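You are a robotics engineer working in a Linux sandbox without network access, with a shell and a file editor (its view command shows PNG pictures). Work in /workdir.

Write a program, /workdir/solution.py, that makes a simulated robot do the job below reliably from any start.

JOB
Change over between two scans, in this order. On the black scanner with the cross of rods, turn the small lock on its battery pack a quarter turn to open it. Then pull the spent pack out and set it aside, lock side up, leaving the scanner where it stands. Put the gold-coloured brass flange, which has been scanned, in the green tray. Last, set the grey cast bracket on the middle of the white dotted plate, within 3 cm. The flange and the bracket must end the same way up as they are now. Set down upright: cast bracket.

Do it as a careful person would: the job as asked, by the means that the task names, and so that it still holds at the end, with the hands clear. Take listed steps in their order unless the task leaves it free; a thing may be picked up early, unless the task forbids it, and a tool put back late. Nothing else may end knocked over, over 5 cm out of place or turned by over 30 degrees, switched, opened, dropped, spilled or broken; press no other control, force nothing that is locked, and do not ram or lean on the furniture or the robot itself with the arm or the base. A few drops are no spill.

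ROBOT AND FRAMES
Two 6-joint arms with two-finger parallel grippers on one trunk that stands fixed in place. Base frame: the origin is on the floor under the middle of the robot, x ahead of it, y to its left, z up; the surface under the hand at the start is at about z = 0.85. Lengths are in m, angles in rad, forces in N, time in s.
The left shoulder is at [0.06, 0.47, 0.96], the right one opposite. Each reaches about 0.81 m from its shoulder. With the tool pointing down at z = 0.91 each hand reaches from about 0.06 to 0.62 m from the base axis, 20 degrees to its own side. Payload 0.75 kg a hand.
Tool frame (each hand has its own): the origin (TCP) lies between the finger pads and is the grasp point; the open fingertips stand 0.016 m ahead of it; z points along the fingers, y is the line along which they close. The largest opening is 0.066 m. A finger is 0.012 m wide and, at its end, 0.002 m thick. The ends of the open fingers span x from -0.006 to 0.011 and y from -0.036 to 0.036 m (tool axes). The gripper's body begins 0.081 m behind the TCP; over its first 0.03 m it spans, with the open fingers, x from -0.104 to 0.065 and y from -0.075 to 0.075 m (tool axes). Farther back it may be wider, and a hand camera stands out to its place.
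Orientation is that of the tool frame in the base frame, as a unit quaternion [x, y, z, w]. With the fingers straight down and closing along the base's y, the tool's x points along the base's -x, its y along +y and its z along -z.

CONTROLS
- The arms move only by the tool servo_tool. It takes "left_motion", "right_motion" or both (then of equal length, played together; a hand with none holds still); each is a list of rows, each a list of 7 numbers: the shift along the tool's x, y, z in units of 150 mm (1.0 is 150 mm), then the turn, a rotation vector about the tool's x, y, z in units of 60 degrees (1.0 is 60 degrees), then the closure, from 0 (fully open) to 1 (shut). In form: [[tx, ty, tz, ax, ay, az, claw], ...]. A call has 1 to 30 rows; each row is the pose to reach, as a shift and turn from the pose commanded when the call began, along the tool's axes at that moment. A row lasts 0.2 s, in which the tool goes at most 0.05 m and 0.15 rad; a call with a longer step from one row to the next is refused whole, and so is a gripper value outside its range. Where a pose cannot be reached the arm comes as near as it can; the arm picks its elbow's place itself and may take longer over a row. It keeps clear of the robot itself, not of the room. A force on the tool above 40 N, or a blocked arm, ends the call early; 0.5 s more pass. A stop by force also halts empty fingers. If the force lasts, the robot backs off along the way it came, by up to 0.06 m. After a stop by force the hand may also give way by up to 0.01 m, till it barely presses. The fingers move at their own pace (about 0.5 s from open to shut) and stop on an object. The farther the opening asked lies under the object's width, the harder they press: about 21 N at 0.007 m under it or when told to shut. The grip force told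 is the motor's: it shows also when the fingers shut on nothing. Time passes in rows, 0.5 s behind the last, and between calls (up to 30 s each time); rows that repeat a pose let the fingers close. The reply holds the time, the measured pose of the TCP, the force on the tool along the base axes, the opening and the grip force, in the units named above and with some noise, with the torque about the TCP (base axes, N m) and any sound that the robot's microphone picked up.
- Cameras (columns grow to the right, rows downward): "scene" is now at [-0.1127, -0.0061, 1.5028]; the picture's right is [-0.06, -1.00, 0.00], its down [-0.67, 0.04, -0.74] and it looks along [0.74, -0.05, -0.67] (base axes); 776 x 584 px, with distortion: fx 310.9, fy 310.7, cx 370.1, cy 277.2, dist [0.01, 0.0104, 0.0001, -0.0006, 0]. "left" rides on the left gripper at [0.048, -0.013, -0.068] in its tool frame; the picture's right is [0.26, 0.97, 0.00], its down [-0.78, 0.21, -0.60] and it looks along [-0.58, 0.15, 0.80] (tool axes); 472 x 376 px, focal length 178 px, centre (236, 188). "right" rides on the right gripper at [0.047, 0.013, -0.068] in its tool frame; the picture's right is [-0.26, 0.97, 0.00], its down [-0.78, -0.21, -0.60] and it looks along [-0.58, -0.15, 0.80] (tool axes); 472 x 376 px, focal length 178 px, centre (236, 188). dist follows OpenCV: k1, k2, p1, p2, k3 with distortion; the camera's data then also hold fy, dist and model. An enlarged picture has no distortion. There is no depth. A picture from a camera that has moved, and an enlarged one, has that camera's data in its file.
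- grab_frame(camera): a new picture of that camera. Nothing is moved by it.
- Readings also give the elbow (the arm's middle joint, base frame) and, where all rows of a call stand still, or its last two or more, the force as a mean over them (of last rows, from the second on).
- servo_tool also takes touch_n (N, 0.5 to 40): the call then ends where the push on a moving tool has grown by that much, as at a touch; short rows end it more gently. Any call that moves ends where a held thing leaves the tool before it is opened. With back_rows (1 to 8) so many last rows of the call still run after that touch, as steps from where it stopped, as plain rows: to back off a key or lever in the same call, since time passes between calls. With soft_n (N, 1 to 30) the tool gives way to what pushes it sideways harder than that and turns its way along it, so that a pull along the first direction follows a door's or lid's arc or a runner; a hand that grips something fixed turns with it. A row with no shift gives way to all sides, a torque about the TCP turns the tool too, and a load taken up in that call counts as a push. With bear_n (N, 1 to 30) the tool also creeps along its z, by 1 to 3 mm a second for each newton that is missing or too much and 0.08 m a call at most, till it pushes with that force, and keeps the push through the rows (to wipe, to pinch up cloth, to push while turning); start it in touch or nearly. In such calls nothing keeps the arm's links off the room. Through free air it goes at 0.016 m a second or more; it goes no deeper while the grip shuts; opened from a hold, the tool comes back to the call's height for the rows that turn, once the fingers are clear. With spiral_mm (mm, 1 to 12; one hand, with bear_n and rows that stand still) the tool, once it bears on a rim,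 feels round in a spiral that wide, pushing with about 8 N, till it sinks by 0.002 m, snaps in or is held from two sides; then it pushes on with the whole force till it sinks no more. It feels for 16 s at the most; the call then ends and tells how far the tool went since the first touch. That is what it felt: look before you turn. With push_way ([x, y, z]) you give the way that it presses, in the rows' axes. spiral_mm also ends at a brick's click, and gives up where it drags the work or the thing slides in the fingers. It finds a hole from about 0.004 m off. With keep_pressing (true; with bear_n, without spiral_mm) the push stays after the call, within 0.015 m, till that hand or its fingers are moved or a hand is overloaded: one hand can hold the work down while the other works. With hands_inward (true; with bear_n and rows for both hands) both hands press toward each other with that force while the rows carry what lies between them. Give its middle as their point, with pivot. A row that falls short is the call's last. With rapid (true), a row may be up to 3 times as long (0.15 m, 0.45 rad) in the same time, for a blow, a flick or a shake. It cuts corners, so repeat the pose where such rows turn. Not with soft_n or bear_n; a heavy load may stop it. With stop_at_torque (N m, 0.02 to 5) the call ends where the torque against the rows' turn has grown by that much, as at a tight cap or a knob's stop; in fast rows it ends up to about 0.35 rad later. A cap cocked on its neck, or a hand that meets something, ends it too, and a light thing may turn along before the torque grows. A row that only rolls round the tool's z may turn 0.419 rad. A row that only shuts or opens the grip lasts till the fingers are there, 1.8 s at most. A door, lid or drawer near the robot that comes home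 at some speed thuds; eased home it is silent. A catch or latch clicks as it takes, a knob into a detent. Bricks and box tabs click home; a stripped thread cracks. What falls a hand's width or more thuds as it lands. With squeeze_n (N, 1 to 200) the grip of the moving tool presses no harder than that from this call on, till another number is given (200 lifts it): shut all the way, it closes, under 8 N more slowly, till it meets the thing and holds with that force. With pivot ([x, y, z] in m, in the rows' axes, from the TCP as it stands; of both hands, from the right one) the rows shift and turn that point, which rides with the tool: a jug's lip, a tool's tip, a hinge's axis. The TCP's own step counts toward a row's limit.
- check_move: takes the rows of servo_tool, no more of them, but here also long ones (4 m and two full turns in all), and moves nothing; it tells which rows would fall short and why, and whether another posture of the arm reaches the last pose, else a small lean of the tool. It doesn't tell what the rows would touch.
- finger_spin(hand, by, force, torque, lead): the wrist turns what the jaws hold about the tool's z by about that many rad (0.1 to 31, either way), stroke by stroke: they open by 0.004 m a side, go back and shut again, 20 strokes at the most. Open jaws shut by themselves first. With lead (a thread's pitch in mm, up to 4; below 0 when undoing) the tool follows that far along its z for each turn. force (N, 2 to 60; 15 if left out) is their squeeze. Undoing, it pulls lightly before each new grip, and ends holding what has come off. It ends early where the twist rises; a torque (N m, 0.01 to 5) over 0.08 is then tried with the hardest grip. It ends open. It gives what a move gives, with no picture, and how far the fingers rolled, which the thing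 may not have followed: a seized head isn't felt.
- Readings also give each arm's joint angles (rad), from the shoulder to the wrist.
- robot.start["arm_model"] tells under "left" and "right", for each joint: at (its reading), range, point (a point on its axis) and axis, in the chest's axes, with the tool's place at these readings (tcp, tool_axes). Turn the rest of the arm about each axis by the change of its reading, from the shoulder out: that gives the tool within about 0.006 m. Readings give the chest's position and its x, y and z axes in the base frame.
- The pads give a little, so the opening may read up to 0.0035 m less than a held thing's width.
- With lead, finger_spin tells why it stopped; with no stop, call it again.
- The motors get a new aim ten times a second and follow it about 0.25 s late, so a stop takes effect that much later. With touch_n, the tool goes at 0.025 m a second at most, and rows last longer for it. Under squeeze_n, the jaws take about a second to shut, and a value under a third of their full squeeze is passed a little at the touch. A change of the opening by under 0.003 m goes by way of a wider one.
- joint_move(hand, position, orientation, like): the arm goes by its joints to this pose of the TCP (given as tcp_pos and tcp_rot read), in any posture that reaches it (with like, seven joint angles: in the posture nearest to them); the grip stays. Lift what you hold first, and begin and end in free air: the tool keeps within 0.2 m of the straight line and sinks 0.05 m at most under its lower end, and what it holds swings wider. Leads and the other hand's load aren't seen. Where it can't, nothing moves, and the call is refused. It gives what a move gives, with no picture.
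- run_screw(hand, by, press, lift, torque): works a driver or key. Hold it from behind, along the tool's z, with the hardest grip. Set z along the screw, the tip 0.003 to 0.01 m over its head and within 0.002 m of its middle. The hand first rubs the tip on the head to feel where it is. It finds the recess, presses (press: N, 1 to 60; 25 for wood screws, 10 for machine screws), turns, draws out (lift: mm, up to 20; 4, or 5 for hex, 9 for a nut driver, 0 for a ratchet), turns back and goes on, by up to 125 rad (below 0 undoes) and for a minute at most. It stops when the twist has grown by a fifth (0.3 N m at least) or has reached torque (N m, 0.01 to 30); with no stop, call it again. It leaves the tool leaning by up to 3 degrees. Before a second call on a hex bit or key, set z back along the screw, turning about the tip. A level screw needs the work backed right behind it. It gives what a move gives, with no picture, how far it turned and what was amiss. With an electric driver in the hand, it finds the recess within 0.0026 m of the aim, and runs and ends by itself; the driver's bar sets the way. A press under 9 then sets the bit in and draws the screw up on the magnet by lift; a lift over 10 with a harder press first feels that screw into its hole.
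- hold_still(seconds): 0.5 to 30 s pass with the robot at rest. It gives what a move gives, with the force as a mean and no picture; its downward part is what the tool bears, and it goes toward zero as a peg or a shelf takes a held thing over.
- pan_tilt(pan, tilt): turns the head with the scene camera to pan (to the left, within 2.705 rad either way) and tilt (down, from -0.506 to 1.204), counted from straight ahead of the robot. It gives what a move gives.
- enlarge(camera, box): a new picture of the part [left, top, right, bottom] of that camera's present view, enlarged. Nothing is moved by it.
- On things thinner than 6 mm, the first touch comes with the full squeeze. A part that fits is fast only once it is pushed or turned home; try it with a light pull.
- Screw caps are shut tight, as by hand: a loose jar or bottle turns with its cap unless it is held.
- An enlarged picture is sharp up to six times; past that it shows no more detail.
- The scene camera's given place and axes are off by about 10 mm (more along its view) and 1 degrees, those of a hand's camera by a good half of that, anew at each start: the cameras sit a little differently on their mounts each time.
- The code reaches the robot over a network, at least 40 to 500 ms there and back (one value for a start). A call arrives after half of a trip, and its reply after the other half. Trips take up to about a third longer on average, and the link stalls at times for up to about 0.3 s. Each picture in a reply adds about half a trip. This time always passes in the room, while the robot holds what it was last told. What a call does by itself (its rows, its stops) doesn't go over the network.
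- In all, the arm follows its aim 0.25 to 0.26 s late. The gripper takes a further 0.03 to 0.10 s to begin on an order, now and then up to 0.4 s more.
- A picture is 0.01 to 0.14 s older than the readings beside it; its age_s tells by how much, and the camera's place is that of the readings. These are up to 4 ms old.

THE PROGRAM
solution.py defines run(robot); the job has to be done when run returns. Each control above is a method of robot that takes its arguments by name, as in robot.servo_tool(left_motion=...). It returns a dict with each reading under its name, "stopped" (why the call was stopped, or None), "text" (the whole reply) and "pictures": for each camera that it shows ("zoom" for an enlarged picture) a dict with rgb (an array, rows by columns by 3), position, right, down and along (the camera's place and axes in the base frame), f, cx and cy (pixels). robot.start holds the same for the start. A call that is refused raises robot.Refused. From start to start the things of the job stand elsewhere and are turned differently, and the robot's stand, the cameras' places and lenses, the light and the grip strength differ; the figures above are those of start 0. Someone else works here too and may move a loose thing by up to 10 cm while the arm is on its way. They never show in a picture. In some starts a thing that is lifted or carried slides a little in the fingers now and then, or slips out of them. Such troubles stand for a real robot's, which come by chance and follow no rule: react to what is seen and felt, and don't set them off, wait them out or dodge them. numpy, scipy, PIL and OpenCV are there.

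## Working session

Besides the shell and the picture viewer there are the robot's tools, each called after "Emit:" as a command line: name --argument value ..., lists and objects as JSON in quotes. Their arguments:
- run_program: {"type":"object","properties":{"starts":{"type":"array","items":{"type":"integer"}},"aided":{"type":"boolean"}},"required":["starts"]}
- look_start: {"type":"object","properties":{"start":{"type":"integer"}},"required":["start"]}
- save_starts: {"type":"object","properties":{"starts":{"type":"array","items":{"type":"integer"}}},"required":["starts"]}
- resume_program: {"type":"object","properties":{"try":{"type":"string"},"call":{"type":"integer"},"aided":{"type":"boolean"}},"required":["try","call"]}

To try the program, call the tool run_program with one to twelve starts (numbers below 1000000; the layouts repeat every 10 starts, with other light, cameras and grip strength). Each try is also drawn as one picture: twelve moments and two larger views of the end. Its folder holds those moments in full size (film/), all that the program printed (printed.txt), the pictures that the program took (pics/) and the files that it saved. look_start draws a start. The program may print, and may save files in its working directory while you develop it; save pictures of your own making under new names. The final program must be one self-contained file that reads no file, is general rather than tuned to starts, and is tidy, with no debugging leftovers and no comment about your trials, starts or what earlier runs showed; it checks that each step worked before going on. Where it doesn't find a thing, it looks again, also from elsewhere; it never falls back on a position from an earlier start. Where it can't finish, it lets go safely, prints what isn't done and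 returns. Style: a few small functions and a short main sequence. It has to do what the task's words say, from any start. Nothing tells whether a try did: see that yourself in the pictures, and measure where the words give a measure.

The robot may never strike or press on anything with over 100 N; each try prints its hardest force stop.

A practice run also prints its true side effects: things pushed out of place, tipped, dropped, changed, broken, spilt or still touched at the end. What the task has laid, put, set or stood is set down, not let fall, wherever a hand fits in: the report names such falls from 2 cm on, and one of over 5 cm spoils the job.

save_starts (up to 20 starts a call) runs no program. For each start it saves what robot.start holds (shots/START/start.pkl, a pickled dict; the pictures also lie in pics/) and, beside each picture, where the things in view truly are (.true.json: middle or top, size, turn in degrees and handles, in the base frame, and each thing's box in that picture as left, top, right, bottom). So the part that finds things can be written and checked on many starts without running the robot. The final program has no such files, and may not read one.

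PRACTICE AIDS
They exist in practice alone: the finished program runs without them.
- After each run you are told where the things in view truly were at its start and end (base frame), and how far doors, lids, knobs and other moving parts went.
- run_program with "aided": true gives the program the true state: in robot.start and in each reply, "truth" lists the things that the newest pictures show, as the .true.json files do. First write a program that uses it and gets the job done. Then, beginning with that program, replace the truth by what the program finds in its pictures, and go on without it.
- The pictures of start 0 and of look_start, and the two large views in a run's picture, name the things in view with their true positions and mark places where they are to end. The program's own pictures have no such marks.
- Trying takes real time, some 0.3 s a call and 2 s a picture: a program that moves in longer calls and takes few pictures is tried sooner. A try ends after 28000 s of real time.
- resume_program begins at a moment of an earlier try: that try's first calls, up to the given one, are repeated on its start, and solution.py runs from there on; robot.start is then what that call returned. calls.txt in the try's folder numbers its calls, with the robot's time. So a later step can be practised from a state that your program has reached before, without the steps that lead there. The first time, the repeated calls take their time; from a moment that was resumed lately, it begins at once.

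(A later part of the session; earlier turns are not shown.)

```bash
cd /workdir && cat src/a_head.py src/e_things.py src/h_steps.py
```

```text
"""Change-over between two scans: unlock and remove the scanner's battery pack,
put the brass flange in the green tray, set the cast bracket on the dotted plate.

Things are found by fitting edge models to pictures: roughly with the head camera,
then exactly with a hand camera that is first calibrated on its own fingers.
"""
import contextlib
import itertools
from collections import namedtuple

import cv2
import numpy as np
from scipy import ndimage
from scipy.spatial import ConvexHull
from scipy.spatial.transform import Rotation as Rot

MM, DEG = 0.001, np.pi / 180
UP = np.array([0.0, 0.0, 1.0])
BENCH = 0.85


class Failed(Exception):
    """A step that cannot be finished."""


class Hitch(Failed):
    """A slip or a hold-up, after which the step can be begun again."""


class Pose(namedtuple("Pose", "pos rot")):
    """A place and an orientation."""

    def at(self, points):
        return self.pos + self.rot.apply(points)

    def local(self, points):
        return self.rot.inv().apply(points - self.pos)

    def times(self, other):
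        return Pose(self.at(other.pos), self.rot * other.rot)

    def inverse(self):
        return Pose(self.local(np.zeros(3)), self.rot.inv())

    def shifted(self, by):
        return Pose(self.pos + by, self.rot)

    def swung(self, rot, about):
        return Pose(about + rot.apply(self.pos - about), rot * self.rot)

    def angle_to(self, other):
        return (self.rot * other.rot.inv()).magnitude()

    @property
    def yaw(self):
        return bearing(self.rot.apply([1, 0, 0]))

    @property
    def axis(self):
        return self.rot.apply(UP)

    @property
    def fallen(self):
        return self.axis[2] < 0.5


def turn(angle):
    return Rot.from_rotvec(angle * UP)


def wrap(angle):
    return (angle + np.pi) % (2 * np.pi) - np.pi


def length(vector):
    return np.linalg.norm(vector, axis=-1)


def apart(a, b):
    """The distance between two points as seen from above."""
    return length((a - b)[:2])


def bearing(vector):
    return np.arctan2(vector[1], vector[0])


def lattice(centre, half, step):
    """Points that fill a box."""
    axes = [np.linspace(-h, h, int(2 * h / step + 1.5)) for h in half]
    return centre + np.stack(np.meshgrid(*axes), -1).reshape(-1, 3)


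ORIGIN = Pose(np.zeros(3), turn(0))



# ---------------------------------------------------------------- the things

def tinted(low, high, window):
    def mask(view):
        hued = cv2.inRange(cv2.cvtColor(view.rgb, cv2.COLOR_RGB2HSV), (low, 80, 25), (high, 255, 255))
        return cv2.blur(hued, (int(window * view.f),) * 2) > 40
    return mask


def white_on_dark(view):
    size = int(0.014 * view.f)
    ground = cv2.morphologyEx(view.grey, cv2.MORPH_OPEN, np.ones((size, size)))
    return (view.grey - ground > 0.15) & (cv2.blur(view.grey, (3 * size,) * 2) < 0.72)


def near_edges(view):
    return cv2.blur(np.hypot(*view.slope), (int(0.04 * view.f),) * 2) > 0.005


def tipped(tilts, count):
    """Turns that tip a thing by each of these angles, in so many directions."""
    return [Rot.from_rotvec(turn(k * 2 * np.pi / count).apply([0, tilt * DEG, 0]))
            for tilt in tilts for k in range(count)]


class Thing:
    """What is known of a thing beforehand (mm, degrees).

    level: its origin's height over the bench; hint: marks the pixels that may show its anchor point;
    yaws: the turns to try; boxes: the room it takes; holds: (cost, point, heading of the hand, width) for gripping it;
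    falls: how it may lie after a slip; detail: its edges from close by.
    """

    def __init__(self, name, edges, anchor, hint, yaws, boxes, level=0, holds=(), falls=(), detail=None):
        self.name, self.edges, self.hint, self.detail = name, edges, hint, detail or edges
        self.level, self.anchor, self.boxes = level * MM, np.array(anchor) * MM, np.array(boxes) * MM
        self.upright = [turn(yaw * DEG) for yaw in yaws]
        self.fallen = [rot * fall for rot in self.upright for fall in falls]
        self.holds = [(cost, np.array(point) * MM, heading * DEG, width * MM) for cost, point, heading, width in holds]


SCANNER = Thing("scanner", SCANNER_EDGES, (0, 17, 0), white_on_dark, range(0, 360, 5), level=137, detail=SCANNER_DETAIL,
                boxes=[[(-46, 46), (-120, 40), (-137, -25)], [(-87, 87), (-115, -50), (-137, -30)],
                       [(-10, 10), (-113, -93), (-25, 43)]])
PACK = Thing("battery pack", PACK_EDGES, (0, 11, -15), near_edges, range(0, 360, 10), level=30,
             boxes=[[(-19, 19), (-15, 36), (-30, 12)]], falls=tipped([90], 4),
             holds=[(1, (0, 11, -11), 0, 50), (1, (0, 11, -11), 180, 50), (0, (0, 11, -11), -90, 36),
                    (0, (0, 11, -11), 90, 36), (0.5, (0, 18, -11), 90, 36), (2, (0, 24, -11), 90, 36)])
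FLANGE = Thing("flange", FLANGE_EDGES, (0, 0, 20), tinted(12, 32, 0.05), range(0, 60, 15),
               boxes=[[(-40, 40), (-40, 40), (0, 40)]], falls=tipped(range(15, 140, 12), 12),
               holds=[(0, (0, 0, 29), heading, 40) for heading in range(0, 360, 20)])
BRACKET = Thing("bracket", BRACKET_EDGES, (10, 0, 20), near_edges, range(0, 360, 10),
                boxes=[[(-45, 45), (-30, 30), (0, 64)]], falls=tipped([17], 4), holds=[(0, (13, 0, 27), 0, 8)])
PLATE = Thing("plate", PLATE_EDGES, (0, 0, 16), near_edges, range(0, 180, 6), boxes=[[(-65, 65), (-50, 50), (0, 16)]])
TRAY = Thing("tray", TRAY_EDGES, (0, 0, 30), tinted(42, 85, 0.14), range(0, 180, 4),
             boxes=[[(-110, 110), (-80, 80), (0, 4)],
                    [(-110, -106), (-80, 80), (0, 43)], [(106, 110), (-80, 80), (0, 43)],
                    [(-110, 110), (-80, -76), (0, 43)], [(-110, 110), (76, 80), (0, 43)]])


class Head:
    """The scene camera."""

    def __init__(self, robot):
        self.robot, self.mount, self.pan, self.whole = robot, ORIGIN, None, None

    def face(self, pan):
        if pan != self.pan:
            self.robot.pan_tilt(pan=pan, tilt=0.7)
            self.robot.hold_still(seconds=0.5)
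            self.pan, self.whole = pan, View(self.robot.grab_frame(camera="scene")["pictures"]["scene"])

    def view(self, point, focal):
        return enlarged(self.robot, "scene", self.whole, point, focal, self.mount)

    @staticmethod
    def fit(thing, view, guess):
        tilt = 5 * DEG if thing.fallen else DEG
        return refine(thing.edges, [view], guess, [10 * MM, 10 * MM, 8 * MM, tilt, tilt, 4 * DEG], (7, 5, 4, 3, 2, 2))

    def check(self, thing, guess):
        """(match, pose) from a close picture of where the thing seems to be; a fallen one must show better."""
        view = self.view(guess.at(thing.anchor), 1100 if thing is TRAY else 1700)
        match, pose = self.fit(thing, view, guess)
        log("  head", thing.name, match, pose.pos / MM, pose.yaw / DEG, "tilt", np.arccos(pose.axis[2]) / DEG)
        dump("head_" + thing.name, [view], [(thing.edges, pose)])
        if not thing.fallen:  # standing on the bench tells its distance better than its size does
            anchor = pose.at(thing.anchor)
            pose = pose.shifted(view.on_level(anchor, BENCH + thing.level + thing.anchor[2]) - anchor)
        return (match, Pose(pose.pos, turn(pose.yaw))) if pose.axis[2] > np.cos(8 * DEG) else (match - 0.1, pose)

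    def candidates(self, thing, centre, half, rots):
        """(match, pose) for what may be the thing, level with the centre and within half of it."""
        centre = centre + UP * thing.anchor[2]
        view, spots = self.view(centre, 850), lattice(centre, (half, half, 0), 3.5 * MM)
        spots = spots[view.inside(view.project(spots))]
        u, v = view.project(spots).round().astype(int).T
        spots = spots[ndimage.binary_dilation(thing.hint(view))[v, u]]
        guesses = search(thing.edges, view, spots, rots, 3, thing.anchor, keep=6)
        return [self.fit(thing, view, guess) for guess in guesses]

    def find(self, thing, centres, half, rots, last=None):
        """The thing's pose, or None if it doesn't show. Less of it need show where it was last."""
        match, pose = self.check(thing, last) if last else (0.0, None)
        if match > 0.55:
            return pose
        fits = [(match + 0.1 * bool(last and apart(pose.pos, last.pos) < 0.015), pose)]
        rough = [fit for centre in centres for fit in self.candidates(thing, centre, half, rots)]
        for match, pose in sorted(rough, key=lambda fit: -fit[0])[:3]:
            if match > 0.33 and max(fit[0] for fit in fits) < 0.6:
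                fits.append(self.check(thing, pose))
        match, pose = max(fits, key=lambda fit: fit[0])
        return pose if match > 0.46 else None

    def agree(self, seen, exact):
        """Corrects the camera's aim by a point that a hand has measured."""
        camera = self.whole.camera.times(self.mount)
        seen, exact = (camera.local(point) / length(camera.local(point)) for point in (seen, exact))
        self.mount = Pose(self.mount.pos, self.mount.rot * Rot.from_rotvec(np.cross(seen, exact)))
        log("  head mount", self.mount.rot.as_rotvec() / DEG)


# ---------------------------------------------------------------- the job

class Cell:
    """The robot, and where it last saw each thing."""

    def __init__(self, robot):
        self.head, self.left, self.right = Head(robot), Arm(robot, "left"), Arm(robot, "right")
        self.places = {}

    def glance(self, thing):
        """Looks round the thing's last place and on the bench under it; gives None if it doesn't show there."""
        last, level = self.places.get(thing), BENCH + thing.level + 5 * MM
        centres = last and [np.r_[last.pos[:2], level]] + ([last.pos] if last.pos[2] > level + 0.04 else [])
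        pose = last and self.head.find(thing, centres, 0.14, thing.upright, last)
        if pose:
            self.places[thing] = pose
        return pose

    def find(self, thing):
        """Where the thing is now: if need be, with the arms out of the way and the head turned."""
        pose, rots = self.glance(thing), thing.upright + thing.fallen * (thing in self.places)
        centres = np.array([(0.52, 0.25, BENCH), (0.5, -0.22, BENCH)]) + UP * (thing.level + 5 * MM)
        for pan in (0.1, -0.15, 0.3):
            if not pose:
                self.left.park()
                self.right.park()
                self.head.face(pan)
                pose = self.head.find(thing, centres, 0.27, rots)
        if not pose:
            raise Failed(f"the {thing.name} is not to be seen on the bench")
        self.places[thing] = pose
        return pose

    def room(self, without=None):
        """What a hand must keep clear of: the things, the bench, the monitor's side of the scanner,
        and the rail along the bench's front, which ends to the left of whatever lies that far forward."""
        left = self.places[SCANNER].pos[1] + 0.14
        rail = max([left - 0.32] + [pose.pos[1] + 0.045 for pose in self.places.values() if pose.pos[0] < 0.39])
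        fixed = np.array([[(0.2, 1), (-1, 1), (0, BENCH)], [(0.3, 1), (left, 1), (0, 2)],
                          [(0.2, 0.38), (rail, 1), (0, BENCH + 0.05)]])
        return [(pose, thing.boxes) for thing, pose in self.places.items() if thing is not without] + [(ORIGIN, fixed)]

    def free_spots(self, thing, near):
        """Goals on the bare bench, the cheaper the nearer to this point."""
        room, radius = self.room(thing), 0.015 + abs(thing.boxes[0, :2]).max()
        body = lattice(UP * 0.013, (radius, radius, 0.011), 0.011)
        body = body[length(body[:, :2]) < radius + 0.003]
        return [(20 * apart(spot, near), spot + UP * thing.level, 0.02)
                for spot in lattice([0.52, 0.05, BENCH], (0.12, 0.4, 0), 0.02) if clearance(spot + body, room) > 0.001]


def approach(cell, thing, plan):
    """Brings a hand close over the thing, following it if it is moved. plan(pose) gives the arm and its pose on the
    thing (in the thing's frame) and may give more. Gives the thing's exact pose and that plan."""
    pose = cell.find(thing)
    for _ in range(5):
        arm, grip, *_ = plan(pose)
        (cell.left if arm is cell.right else cell.right).park()
        arm.travel(arm.backed(pose.times(grip), 0.075))
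        seen = cell.glance(thing)
        if seen and length(seen.pos - pose.pos) > 0.025:
            pose = seen
            continue
        pose = arm.locate(thing, seen or pose, 0.055)
        if pose:
            if seen and thing is not PACK:
                cell.head.agree(seen.at(thing.anchor), pose.at(thing.anchor))
            cell.places[thing] = pose
            chosen = plan(pose)
            if chosen[0] is not arm:
                continue
            arm.travel(arm.backed(pose.times(chosen[1]), 0.065))
            arm.settle(arm.backed(pose.times(chosen[1]), 0.032), within=4 * MM)
            pose = arm.locate(thing, pose, 0.008)
        if pose:
            cell.places[thing] = pose
            return pose, chosen
        arm.park()
        pose = cell.find(thing)
    raise Failed(f"the hand camera doesn't find the {thing.name}")


def lock_angle(arm, scanner):
    """How far the lock's wing is turned from shut."""
    whole = arm.picture()
    close = arm.closer(whole, scanner.pos, 560)
    _, pack = refine(SCANNER.detail, [whole, close], arm.as_seen(scanner), [4 * MM] * 3 + [3 * DEG] * 3)
    rots = [pack.rot * turn(angle * DEG) for angle in range(-6, 100, 3)]
    guesses = search(WING_EDGES, close, pack.pos[None], rots, 2)
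    _, wing = best_fit(WING_EDGES, [close], guesses, [0.6 * MM] * 3 + [DEG, DEG, 5 * DEG])
    log("  wing", _, wrap(wing.yaw - pack.yaw) / DEG)
    dump("wing", [close], [(WING_EDGES, wing), (SCANNER.detail, pack)])
    return wrap(wing.yaw - pack.yaw)


def turn_wing(arm, poses):
    """Pinches the wing at the first pose, turns it through the others and draws back. Slanted fingers get deep
    enough only once they are nearly shut. A light push keeps the scanner from turning along."""
    slant = abs(poses[0].rot.apply([0, 1, 0])[2])
    arm.move(arm.backed(poses[0], 0.028))
    arm.open(0.014 + 0.007 * slant)
    arm.settle(poses[0].shifted(-0.013 * poses[0].axis), within=1.5 * MM)
    arm.settle(poses[0], within=3 * MM, pace=0.2, tries=1)
    state(arm, "down")
    if slant > 0.4:
        arm.open(0.01)
        arm.settle(poses[0], pace=0.2, tries=0)
        state(arm, "deeper")
    if 0.001 < arm.shut() < 0.011:
        state(arm, "shut")
        arm.move(*(pose.shifted(-0.005 * UP) for pose in poses[1:]), pace=0.5)
    state(arm, "turned")
    arm.open(0.016)
    arm.move(arm.backed(arm.pose, 0.04), pace=0.5)
    arm.open()


def open_lock(cell):
    def plan(scanner):
        option = plan_pinch(arm, scanner, cell.room())
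        return arm, scanner.inverse().times(pinch(scanner, *option, 0)), option

    arm = cell.left
    for enough in np.array([87, 87, 84, 80, 80]) * DEG:
        scanner, (_, _, option) = approach(cell, SCANNER, plan)
        angle = lock_angle(arm, scanner)
        if angle > enough:
            return
        turn_wing(arm, [pinch(scanner, *option, a) for a in np.linspace(angle, 94 * DEG, 7)])
        scanner = arm.locate(SCANNER, scanner, 0.012)
        if scanner and lock_angle(arm, scanner) > enough:
            cell.places[SCANNER] = scanner
            return
    raise Failed("the lock doesn't open")


def take(cell, thing, arms, goals):
    """Grips the thing and lifts it a little. Gives the arm, and its pose in the thing's frame."""
    def plan(pose):
        return plan_grip(arms, thing, pose, goals(), cell.room(thing))

    seen_as = thing if thing in cell.places else SCANNER  # the pack, while it is still in the scanner
    pose, (arm, grip, width) = approach(cell, seen_as, plan)
    cell.places[thing], target = pose, pose.times(grip)
    arm.settle(arm.backed(target, 0.016), within=3 * MM)
    for higher in (0, 0.004, 0.008):
        arm.settle(target.shifted(UP * higher), within=3 * MM, pace=0.25, tries=2)
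        arm.held, before = width, arm.pose
        if arm.shut() < width + 0.003:
            break
        log("  too wide", arm.gap / MM)
        arm.open()
    else:
        raise Hitch(f"the fingers don't get round the {thing.name}")
    state(arm, "gripped")
    gripped = arm.pose
    arm.move(*(arm.within_reach(gripped.shifted(UP * lift)) for lift in (0.01, 0.022)), pace=0.25)
    state(arm, "lifted")
    return arm, pose.inverse().times(Pose(before.pos, gripped.rot))


def carry(cell, arm, thing, grip, goals, onto):
    """Carries the held thing low to just over its goal, following that if it is moved. Gives where it is to stand."""
    for _ in range(3):
        put, way = plan_carry(arm, thing, grip, goals(), cell.room(thing))
        arm.settle(way[0], within=6 * MM, tries=1)
        arm.move(*way[1:], pace=0.6)
        log("  carried", (arm.pose.pos - way[-1].pos) / MM)
        known = cell.places.get(onto)
        if not onto or not cell.glance(onto) or apart(cell.places[onto].pos, known.pos) < 0.012:
            break
    arm.settle(put.shifted(UP * 0.012), within=4 * MM, pace=0.3, tries=2)
    return put.times(grip.inverse())


def set_down(arm):
    """Lowers the load till it goes no deeper, eases off, lets go and draws back."""
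    start, lead = arm.pose, arm.lead
    for step in [0.02] + [0.011] * 16:
        height = arm.pose.pos[2]
        arm.move(start.shifted(UP * (height - step - start.pos[2])), pace=0.12)
        log("  lowered", (arm.pose.pos - start.pos) / MM, arm.last[arm.side + "_wrist_force"])
        if arm.pose.pos[2] > height - 0.003:
            break
    arm.lead = lead
    arm.move(arm.pose.shifted(-0.004 * UP))
    arm.open()
    state(arm, "opened")
    arm.move(arm.backed(arm.pose, 0.03), arm.backed(arm.pose, 0.06), pace=0.5)


def bring(cell, thing, arms, goals, is_there, onto=None):
    """Takes the thing to one of its goals, again and again till it is seen to stand there."""
    for _ in range(5):
        arm, grip = take(cell, thing, arms, goals)
        cell.places[thing] = carry(cell, arm, thing, grip, goals, onto)
        set_down(arm)
        pose = arm.locate(thing, cell.places[thing], 0.02)
        arm.park()
        pose = cell.places[thing] = pose or cell.find(thing)
        if onto:
            cell.find(onto)
        if pose.axis[2] > np.cos(5 * DEG) and is_there(pose):
            return
    raise Failed(f"the {thing.name} doesn't stay where it belongs")


def lying_spots(cell, spots):
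    """Goals from which a fallen pack is easy to stand up: its lock to one side, with room for the hand there."""
    arm, pack, room = cell.left, cell.places[PACK], cell.room(PACK)
    for (_, spot, headroom), side in itertools.product(spots, (105, -105)):
        heading = bearing(spot - arm.shoulder) + side * DEG
        hand = Pose(np.r_[spot[:2], pack.pos[2]], pointing(heading + np.pi, 50 * DEG))
        cost = 6 + strain(arm, hand, PACK) + crowding(arm, hand, room)
        yield cost, Pose(hand.pos, turn(heading - bearing(pack.axis)) * pack.rot), headroom


def remove_pack(cell):
    def goals():
        spots = [goal for goal in cell.free_spots(PACK, seat) if apart(goal[1], seat) > 0.12]
        return spots + (list(lying_spots(cell, spots)) if PACK in cell.places and cell.places[PACK].fallen else [])

    for thing in (TRAY, PLATE, FLANGE, BRACKET):
        cell.find(thing)
    seat = cell.places[SCANNER].pos
    bring(cell, PACK, [cell.left], goals, lambda pose: abs(pose.pos[2] - BENCH - PACK.level) < 0.015)


def stopovers(cell, thing):
    """Goals within reach of both hands, for when the true goal is too far for the one that holds the thing."""
    return [(cost + 12, *rest) for cost, *rest in cell.free_spots(thing, [0.45, 0, BENCH]) if cost < 3]


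def move_flange(cell):
    def goals():
        return [(20 * abs(x) + 60 * abs(y), cell.places[TRAY].at([x, y, z]), 0.055)
                for x, y, z in lattice(UP * 0.004, (0.045, 0.016, 0), 0.016)] + stopovers(cell, FLANGE)

    def in_tray(pose):
        return (abs(cell.places[TRAY].local(pose.pos)) < (0.08, 0.05, 0.025)).all()

    cell.find(TRAY)
    bring(cell, FLANGE, [cell.right, cell.left], goals, in_tray, TRAY)


def move_bracket(cell):
    def goals():
        return [(0, cell.places[PLATE].at(PLATE.anchor), 0.025)] + stopovers(cell, BRACKET)

    cell.find(PLATE)
    bring(cell, BRACKET, [cell.right], goals, lambda pose: apart(pose.pos, cell.places[PLATE].pos) < 0.018, PLATE)


def get_ready(cell):
    """The left hand may be beside the monitor or the cell's post, so it goes straight back and in before it swings."""
    back = cell.left.pose.shifted([min(0, 0.16 - cell.left.pose.pos[0]), 0, 0])
    cell.left.move(back, cell.left.stand(cell.left.joints(back)[0], 0.15), pace=0.7)
    for arm in (cell.left, cell.right):
        arm.park()
        arm.calibrate()


def clear_hands(cell):
    """Sets down what a hand still holds, and draws both hands back."""
    for arm in (cell.left, cell.right):
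            if arm.held:
                set_down(arm)
            arm.open()
            arm.park()


def see_through(cell, step):
    """Does a step; after a hitch the hands are cleared and it is begun again."""
    for _ in range(4):
        try:
            return step(cell)
        except Hitch:
            log("SLIPPED or held up", __import__("sys").exc_info()[1])
            clear_hands(cell)
    return step(cell)


def run(robot):
    cell = Cell(robot)
    steps = [(get_ready, "getting ready"), (open_lock, "opening the lock"), (remove_pack, "setting the pack aside"),
             (move_flange, "putting the flange in the tray"), (move_bracket, "setting the bracket on the plate")]
    for done, (step, _) in enumerate(steps):
        try:
            log("=====", _, cell.left.last["t"], cell.right.last["t"])
            see_through(cell, step)
        except Exception as trouble:
            log(__import__("traceback").format_exc())
            clear_hands(cell)
            print(f"Stopped: {trouble}. Not done: {', '.join(name for _, name in steps[done:])}.")
            return
    print("The change-over is done.")
```

```bash
cd /workdir && cat src/f_arm.py src/g_plan.py
```

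```text
# ---------------------------------------------------------------- arms

UPPER, FORE, HAND = 0.306, 0.300, 0.200             # link lengths
REACH, OPEN = 0.592, 0.066                          # shoulder to wrist, finger gap
HIGH = BENCH + 0.24                                 # the hands travel above everything on the bench
FRICTION = np.array([1.5, 13, 4, 1, 3, 1]) * 1e-3   # how far each joint trails its command
LIMITS = np.array([3, 3, 3, 1.9, 2.08, 2.98])       # how far each joint is turned at most
ALIGNED = 0.27                                      # the wrist's bend below which it may flip over
STRETCHED = 0.95                                    # the elbow's bend below which friction reads as a great force
QUARTER = Rot.from_euler("y", 90 * DEG)


def pointing(heading, tilt):
    """Fingers tilted from straight down toward the heading, with the hand camera on the low side."""
    return Rot.from_euler("ZY", [heading, np.pi - tilt])


class Arm:
    """One arm; its commands allow for the sag and the friction of its joints."""

    def __init__(self, robot, side):
        self.robot, self.side = robot, side
        self.shoulder = np.array([0.06, 0.47 if side == "left" else -0.47, 0.96])
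        self.read(robot.start)
        self.command, self.claw, self.held = self.pose, 0.0, 0.0
        self.lead, self.heading = np.zeros(6), np.zeros(6)
        self.mount, self.lean = None, turn(0)

    def read(self, reply):
        self.pose = Pose(np.array(reply[self.side + "_tcp_pos"]), Rot.from_quat(reply[self.side + "_tcp_rot"]))
        self.gap = reply[self.side + "_finger_gap"]
        self.last = reply  # debug

    def wrist(self, pose):
        return pose.pos - HAND * pose.axis - self.shoulder

    def joints(self, pose):
        wrist = self.wrist(pose)
        bend = np.arccos(min((wrist @ wrist - UPPER ** 2 - FORE ** 2) / (2 * UPPER * FORE), 0.9999))
        dip = -np.arctan2(wrist[2], length(wrist[:2])) - np.arctan2(FORE * np.sin(bend), UPPER + FORE * np.cos(bend))
        hand = Rot.from_euler("ZY", [bearing(wrist), dip + bend]).inv() * pose.rot * QUARTER.inv()
        return np.r_[bearing(wrist), dip, bend, hand.as_euler("XYX")]

    def tool(self, q):
        upper, fore = Rot.from_euler("ZY", q[:2]), Rot.from_euler("ZY", [q[0], q[1] + q[2]])
        rot = fore * Rot.from_euler("XYX", q[3:]) * QUARTER
        wrist = self.shoulder + upper.apply([UPPER, 0, 0]) + fore.apply([FORE, 0, 0])
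        return Pose(wrist + rot.apply([0, 0, HAND]), rot)

    def within_reach(self, pose):
        """The pose, drawn back toward the shoulder if it is too far."""
        wrist = self.wrist(pose)
        return pose.shifted(wrist * [1, 1, 0] * min(0, np.sqrt(REACH ** 2 - wrist[2] ** 2) / length(wrist[:2]) - 1))

    def play(self, poses):
        """Commands the poses one after the other. Tells whether it ended early."""
        for first in range(0, len(poses), 30):
            part = poses[first:first + 30]
            shifts = [self.command.inverse().times(pose) for pose in part]
            rows = [[*(shift.pos / 0.15), *(shift.rot.as_rotvec() / (60 * DEG)), self.claw] for shift in shifts]
            reply = self.robot.servo_tool(**{self.side + "_motion": np.array(rows).tolist()})
            self.read(reply)
            short = "out of reach" in reply["text"] or length(part[-1].pos - self.pose.pos) > 0.07
            stop = reply["stopped"] or short
            self.command = self.pose if stop else part[-1]
            if stop: log("STOP", str(stop)[:90] if reply["stopped"] else [l[:200] for l in reply["text"].split("\n") if "reach" in l], reply[self.side + "_wrist_force"], self.gap / MM, self.pose.pos / MM, self.joints(self.pose)[2])
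            if self.gap < 0.7 * self.held:
                self.held = 0.0
                raise Hitch(f"the {self.side} hand has lost its hold")
            if stop:
                return stop

    def drive(self, changes, pace):
        """Turns the joints by one change after the other; a pace of 1 is about 0.2 m/s."""
        aim, heading, poses = self.joints(self.command), self.heading, []
        steps = [(self.joints(self.pose) + self.lead - aim, 1.0)]
        for change in changes:
            moving, before = abs(change) > 0.002, heading
            heading = np.where(moving, np.sign(change), heading * (change != 0))
            if aim[2] + sum(step[2] for step, _ in steps) < STRETCHED + 0.1 and moving[1] != moving[2]:
                heading[1:3] = np.where(moving[1:3], 1, 0.4) * heading[1:3][moving[1:3]]
            steps += [((heading - before) * FRICTION, 1.0), (change, pace)]
        for step, speed in steps:
            probe = [self.tool(aim + step * k / 4) for k in range(5)]
            size = max(max(length(a.pos - b.pos) / 0.04, a.angle_to(b) / 0.13) for a, b in zip(probe, probe[1:]))
            count = int(np.ceil(4 * size / speed - 0.01))
            poses += [self.tool(aim + step * (k + 1) / count) for k in range(count)]
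            aim = aim + step
        stop = self.play(poses + [self.tool(aim)])
        if not stop:
            self.lead, self.heading = wrap(aim - self.joints(self.pose)), heading
        return stop

    def stairs(self, start, end):
        """Joint angles on the way to the end. Near full stretch the shoulder and the elbow take turns where they
        turn against each other, the one that lifts first: together their friction would pass for a push."""
        way, points = [], np.linspace(start, end, 2 + int(abs(end - start)[1] / 0.035))
        if np.prod((end - start)[1:3]) < 0 and abs(end - start)[1:3].min() > 0.002:
                if min(a[2], b[2]) < STRETCHED:
                    corner, rot = self.tool(np.r_[(a[0] + b[0]) / 2, np.minimum(a, b)[1:]]), self.tool((a + b) / 2).rot
                    way += [a, self.joints(Pose(corner.at(-HAND * UP) + rot.apply(HAND * UP), rot)), b]
        return [q for q, before in zip(way + [end], [start] + way) if (q != before).any()]

    def move(self, *targets, pace=1.0):
        """Goes through the targets. Friction can pass for a push, so a stop isn't the end while the hand gets on."""
        path = np.array([self.joints(target) for target in targets]).clip(-LIMITS, LIMITS)
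        for stops in range(12):
            start, way = self.pose, [self.joints(self.pose)]
            for end in path:
                way += self.stairs(way[-1], end)
            if not self.drive(np.diff(way, axis=0), pace / 2 if stops else pace):
                return
            if stops > 1 and length(self.pose.pos - start.pos) < 3 * MM:
                break
            path = path[length(path - self.joints(self.pose)).argmin():]
        raise Hitch(f"the {self.side} arm is held up")

    def settle(self, target, within=2 * MM, pace=0.5, tries=5):
        """Goes to the target; what is left is made up without the shoulder, which sticks the most."""
        self.move(target, pace=pace)
        free = np.eye(6)[[0, 2, 4]]
        for _ in range(tries):
            q, miss = self.joints(self.pose), target.pos - self.pose.pos
            if length(miss) < within:
                break
            rates = np.column_stack([(self.tool(q + 1e-3 * joint).pos - self.tool(q).pos) / 1e-3 for joint in free])
            change = np.linalg.solve(rates, miss) @ free if length(miss) < 8 * MM else self.joints(target) - q
            self.drive([change], pace)
        log("  settle", (self.pose.pos - target.pos) / MM, (self.pose.rot * target.rot.inv()).as_rotvec() / DEG)

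    def travel(self, target):
        """Goes up, across and down to the target, unless that is close by."""
        close = length(target.pos - self.pose.pos) < 0.06 and target.angle_to(self.pose) < 20 * DEG
        over = [self.within_reach(pose.shifted(UP * max(0, HIGH - pose.pos[2]))) for pose in (self.pose, target)]
        self.move(*([] if close else over), target)

    def backed(self, pose, by):
        """A pose this much higher on the fingers' way in, which ends steeply."""
        return self.within_reach(pose.shifted(by * UP - by ** 2 / 0.08 * pose.axis * [1, 1, 0]))

    def stand(self, heading, out, tilt=0.0):
        return Pose(self.shoulder + turn(heading).apply([out, 0, 0.17]), pointing(heading, tilt))

    def park(self):
        home = self.stand(-55 * DEG if self.side == "left" else 0.0, 0.15)
        if length(home.pos - self.pose.pos) > 0.03:
            self.travel(home)

    def open(self, gap=OPEN):
        self.claw, self.held = 1 - gap / OPEN, 0.0
        self.play([self.command] * 3)

    def shut(self):
        self.claw = 1.0
        for _ in range(2):
            if not self.play([self.command] * 3):
                break
        return self.gap

    def picture(self):
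        return View(self.robot.grab_frame(camera=self.side)["pictures"][self.side], self.mount)

    def closer(self, whole, point, focal):
        return enlarged(self.robot, self.side, whole, point, focal, self.mount)

    def calibrate(self):
        """Finds how the hand camera sits on its mount, from where it shows the fingers."""
        shape, heading = fingers(self.gap), self.joints(self.pose)[0]
        for tilt in (60, 20, 85):
            self.move(self.stand(heading, 0.3, tilt * DEG))
            whole = self.picture()
            guesses = search(shape, whole, lattice(self.pose.pos, [0.015] * 3, 1.5 * MM), [self.pose.rot], 3)
            views = [whole, self.closer(whole, self.pose.pos, 320)]
            match, seen = best_fit(shape, views, guesses, [6 * MM] * 3 + [0.6 * DEG] * 3)
            log("fingers", self.side, match)
            if match > 0.42:
                self.mount = whole.camera.inverse().times(self.pose).times(seen.inverse()).times(whole.camera)
                log("mount", self.side, self.mount.pos / MM, self.mount.rot.as_rotvec() / DEG)
                return
        raise Failed(f"the {self.side} hand camera doesn't show the fingers")

    def as_seen(self, pose):
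        """A pose as the hand camera shows it: the hand leans a little from how it is read."""
        return pose.swung(self.lean.inv(), self.pose.pos)

    def locate(self, thing, guess, half):
        """The thing's exact pose as this hand sees it within half of the guess, or None.
        A slight lean is the hand's own; a greater one is the thing's."""
        whole, guess, small = self.picture(), self.as_seen(guess), thing in (SCANNER, PACK)
        close = self.closer(whole, guess.at(thing.anchor), (420 if small else 260) if half < 0.03 else 300)
        spots = lattice(guess.pos, (half, half, min(half, 0.02)), 2.5 * MM)
        spots = spots[close.inside(close.project(spots + guess.rot.apply(thing.anchor)))]
        guesses = search(thing.detail, whole, spots, [turn(k * 4 * DEG) * guess.rot for k in range(-2, 3)], 2, keep=6)
        match, pose = best_fit(thing.detail, [whole, close], guesses, [8 * MM] * 3 + [3 * DEG] * 3)
        if pose: log("  hand", thing.name, match, pose.pos / MM, pose.yaw / DEG, "lean", np.cross(pose.axis, UP) / DEG, "off", (pose.pos - guess.pos) / MM)
        dump("hand_" + thing.name, [whole, close], [(thing.detail, pose)])
        if match < (0.39 if small or guess.fallen else 0.5):  # the lock's wing may hide the letter
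            return None
        if length(np.cross(self.lean.apply(pose.axis), UP)) < 8 * DEG:
            self.lean = Rot.from_rotvec(np.cross(pose.axis, UP))
        return pose.swung(self.lean, self.pose.pos)


# ---------------------------------------------------------------- planning

PAD = np.array([2, 0, 9]) * MM  # the part of the fingers that grips
HAND_POINTS = MM * np.vstack([lattice(centre, half, 14) for centre, half in (
    ((-1, 0, -22), (14, 45, 6)), ((-2, 0, -55), (22, 60, 14)), ((1, 0, -92), (32, 75, 16)),  # fingers and their rail
    ((53, 0, -77), (8, 22, 8)), ((-83, 0, -108), (24, 22, 20)))])                            # cameras


def clearance(points, room):
    """How near the points come to the room's boxes; below zero inside one."""
    least = np.inf
    for pose, boxes in room:
        local = pose.local(points)[:, None]
        outside = np.maximum(boxes[..., 0] - local, local - boxes[..., 1])
        least = min(least, (length(outside.clip(0)) + outside.max(-1).clip(max=0)).min())
    return least


def strain(arm, pose, thing):
    """Grows as the arm nears its limits. It stays well bent under the heavy flange, or friction passes for a push."""
    spare = (0.545 if thing is FLANGE else REACH) - length(arm.wrist(pose))
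    if spare < 0:
        return np.inf
    q = arm.joints(pose)
    if q[4] < ALIGNED or (abs(q) > LIMITS - 0.1).any():
        return np.inf
    return (max(0, 0.05 - spare) / 0.025) ** 2 + (max(0, 0.48 - q[4]) / 0.1) ** 2 + 0.5 * q[3] ** 2 + 0.05 * q[5] ** 2


def crowding(arm, pose, room):
    """Grows as the hand nears anything at this pose or just before it."""
    gap = clearance(np.vstack([arm.backed(pose, by).at(HAND_POINTS) for by in (0, 0.03)]), room)
    return (max(0, 0.025 - gap) / 0.008) ** 2 if gap > -0.012 else np.inf


def cheapest(options, *extras):
    """Of (cost, option) pairs, the one that is cheapest with its extra costs, which are slow to work out."""
    best = np.inf, None
    for cost, option in sorted(options, key=lambda pair: pair[0]):
        for extra in extras:
            cost += extra(option) if cost < best[0] else 0
        best = (cost, option) if cost < best[0] else best
    return best


def pinch(scanner, axis, side, angle):
    """The hand along the axis with its fingertips on the lock's wing, which stands at this angle."""
    across = side * np.cross(axis, turn(scanner.yaw + angle).apply([1, 0, 0]))
    across /= length(across)
    rot = Rot.from_matrix(np.column_stack([np.cross(across, axis), across, axis]))
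    height = 3 * MM + abs(rot.apply(np.diag([4, 3, 0]) * MM)[:2, 2]).sum()
    return Pose(scanner.pos + UP * height + axis * [2 * MM, 2 * MM, 0] - rot.apply([2.5 * MM, 0, 16 * MM]), rot)


def plan_pinch(arm, scanner, room):
    """The (axis, side) for turning the lock by a roll of the hand; the wrist rather keeps away from the monitor."""
    def poses(option):
        return [pinch(scanner, *option, angle * DEG) for angle in (0, 45, 95)]

    options = []
    for aside, tilt, side in itertools.product(range(-20, 40, 10), range(0, 54, 2), (1, -1)):
        option = pointing(bearing(scanner.pos - arm.shoulder) + aside * DEG, tilt * DEG).apply(UP), side
        if np.ptp([arm.joints(pose)[5] for pose in poses(option)]) < np.pi:
            worst = max(strain(arm, pose, SCANNER) for pose in poses(option))
            options.append(((tilt / 20) ** 2 + max(0, 1 - aside / 10) + worst, option))
    _, option = cheapest(options, lambda option: max(crowding(arm, pose, room) for pose in poses(option)))
    log("plan pinch", _, option and (np.arccos(-option[0][2]) / DEG, bearing(option[0]) / DEG, option[1]), option and [clearance(p.at(HAND_POINTS), room) / MM for p in poses(option)])
    if option is None:
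        raise Failed("the lock is out of reach")
    return option


def grips(thing, fallen):
    """(cost, hand in the thing's frame, width) for all ways to grip it.
    The bracket is gripped clear of its wall, a fallen flange by its rim."""
    tilts = range(30, 115, 6) if fallen else range(18 if thing is BRACKET else 0, 62, 3)
    holds, rolls = thing.holds, (0, np.pi) if fallen or thing is BRACKET else (0,)
    if fallen and thing is FLANGE:
        holds = [(0, turn(heading).apply([-0.031, 0, 0.005]), heading, 0.0095) for _, _, heading, _ in holds]
        tilts, rolls = (90,), (np.pi / 2, -np.pi / 2)
    for (cost, point, heading, width), tilt, roll in itertools.product(holds, tilts, rolls):
        rot = pointing(heading, tilt * DEG) * turn(roll)
        yield cost + (min(tilt, 60) / 25) ** 2 + abs(roll) / 4, Pose(point - rot.apply(PAD), rot), width


def stances(arm, grip, goal):
    """The thing's poses at a goal: that is a pose itself, or else a point to stand on, turned as suits the arm.
    Held by its rim, it is set on its edge, from where it rocks upright."""
    if isinstance(goal, Pose):
        return [goal]
    if length(goal - arm.shoulder) > REACH + 0.8 * HAND:
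        return []
    heading, by_rim = bearing(grip.rot.apply([-0.01, 0, 1])), abs(grip.rot.apply([0, 1, 0])[2]) > 0.9
    lean = Rot.from_euler("ZYZ", [bearing(goal - arm.shoulder), 48 * DEG * by_rim, -heading])
    return [Pose(goal + 0.03 * by_rim * UP, turn(aside * DEG) * lean) for aside in (-40, -20, 0, 20, 40)]


def plan_put(arm, thing, grip, goals, room, *extras):
    """(cost, hand) for setting a thing, gripped like this, down at the best of the (cost, goal, headroom) given."""
    puts = [(cost, pose.times(grip), headroom) for cost, goal, headroom in goals for pose in stances(arm, grip, goal)]
    options = [(cost + max(strain(arm, put, thing), strain(arm, put.shifted(UP * headroom), thing)), put)
               for cost, put, headroom in puts]
    return cheapest(options, lambda put: crowding(arm, put, room), *extras)


def plan_grip(arms, thing, pose, goals, room):
    """The (arm, hand in the thing's frame, width) that suits both taking the thing and setting it down.
    An arm that is already there is preferred; far out, an arm can hardly lift the flange."""
    def taking(arm, hand):
        away = length(arm.pose.pos - pose.pos) > 0.2
        too_far = max(0, length(arm.wrist(hand)) - 0.5) * (thing is FLANGE)
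        return 10 * away + (too_far / 0.008) ** 2 + strain(arm, hand, thing)

    def putting(option):
        arm, grip, _ = option
        alike = arm, *grip.local(np.outer([0, 1], UP)).round(3).ravel()
        if alike not in costs:
            costs[alike] = plan_put(arm, thing, grip, goals, room)[0]
        return costs[alike]

    costs = {}
    options = [(cost + taking(arm, pose.times(grip).shifted(UP * 0.01)), (arm, grip, width))
               for arm in arms for cost, grip, width in grips(thing, pose.fallen)]
    _, option = cheapest(options, lambda option: crowding(option[0], pose.times(option[1]), room), putting)
    log("plan grip", thing.name, _, option and (option[0].side, np.arccos(-pose.times(option[1]).axis[2].clip(-1, 1)) / DEG, bearing(pose.times(option[1]).axis) / DEG, option[2] / MM, clearance(pose.times(option[1]).at(HAND_POINTS), room) / MM, length(option[0].wrist(pose.times(option[1]))) / MM))
    if option is None:
        raise Failed(f"the {thing.name} is out of reach")
    return option


def route(arm, put, load, room):
    """The lowest way to above put on which the hand and its load (points, tool frame) stay clear, or None."""
    start = arm.pose
    about = (arm.joints(put) - arm.joints(start)) @ [1, 0, 0, 0, 0, -1]
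    twist = about + wrap((put.rot * start.rot.inv()).as_rotvec()[2] - about)
    tip = (turn(-twist) * put.rot * start.rot.inv()).as_rotvec()
    count = 2 + int(max(length(put.pos - start.pos) / 0.03, abs(twist) / 0.25, length(tip) / 0.25))
    line = [Pose(start.pos + part * (put.pos - start.pos), turn(part * twist) * Rot.from_rotvec(part * tip) * start.rot)
            for part in np.linspace(0, 1, count)]
    at_first = clearance(start.at(load) + 0.03 * UP, room)
    margins = [min(0.014, at_first + apart(pose.pos, start.pos) / 3) for pose in line]
    for top in max(start.pos[2], put.pos[2] + 0.02) + np.arange(0, 0.1, 0.01):
        way = [arm.within_reach(pose.shifted(UP * (top - pose.pos[2]))) for pose in line]
        if all(clearance(pose.at(load), room) >= margin and clearance(pose.at(HAND_POINTS), room) > 0.003
               for pose, margin in zip(way, margins)):
            joints = np.array([arm.joints(pose) for pose in way])
            smooth = abs(np.diff(joints, axis=0)).max() < 1 and joints[:, 4].min() > 0.8 * ALIGNED
            return way if smooth and apart(way[-1].pos, put.pos) < 0.008 else None
    return None


def plan_carry(arm, thing, grip, goals, room):
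    """Where the hand is to set down the thing that it holds, and its way there: the lower, the better."""
    def climb(put):
        way = route(arm, put, load, room)
        return 30 * (way[0].pos[2] - arm.pose.pos[2]) if way else np.inf

    load = grip.local(thing.edges.points[::2])
    _, put = plan_put(arm, thing, grip, goals, room, climb)
    if put is None:
        raise Hitch(f"there is no clear way for the {thing.name}")
    log("carry", thing.name, _, put.times(grip.inverse()).pos / MM, "rise", (route(arm, put, load, room)[0].pos[2] - put.pos[2]) / MM, "clear", clearance(put.at(HAND_POINTS), room) / MM)
    return put, route(arm, put, load, room)
```

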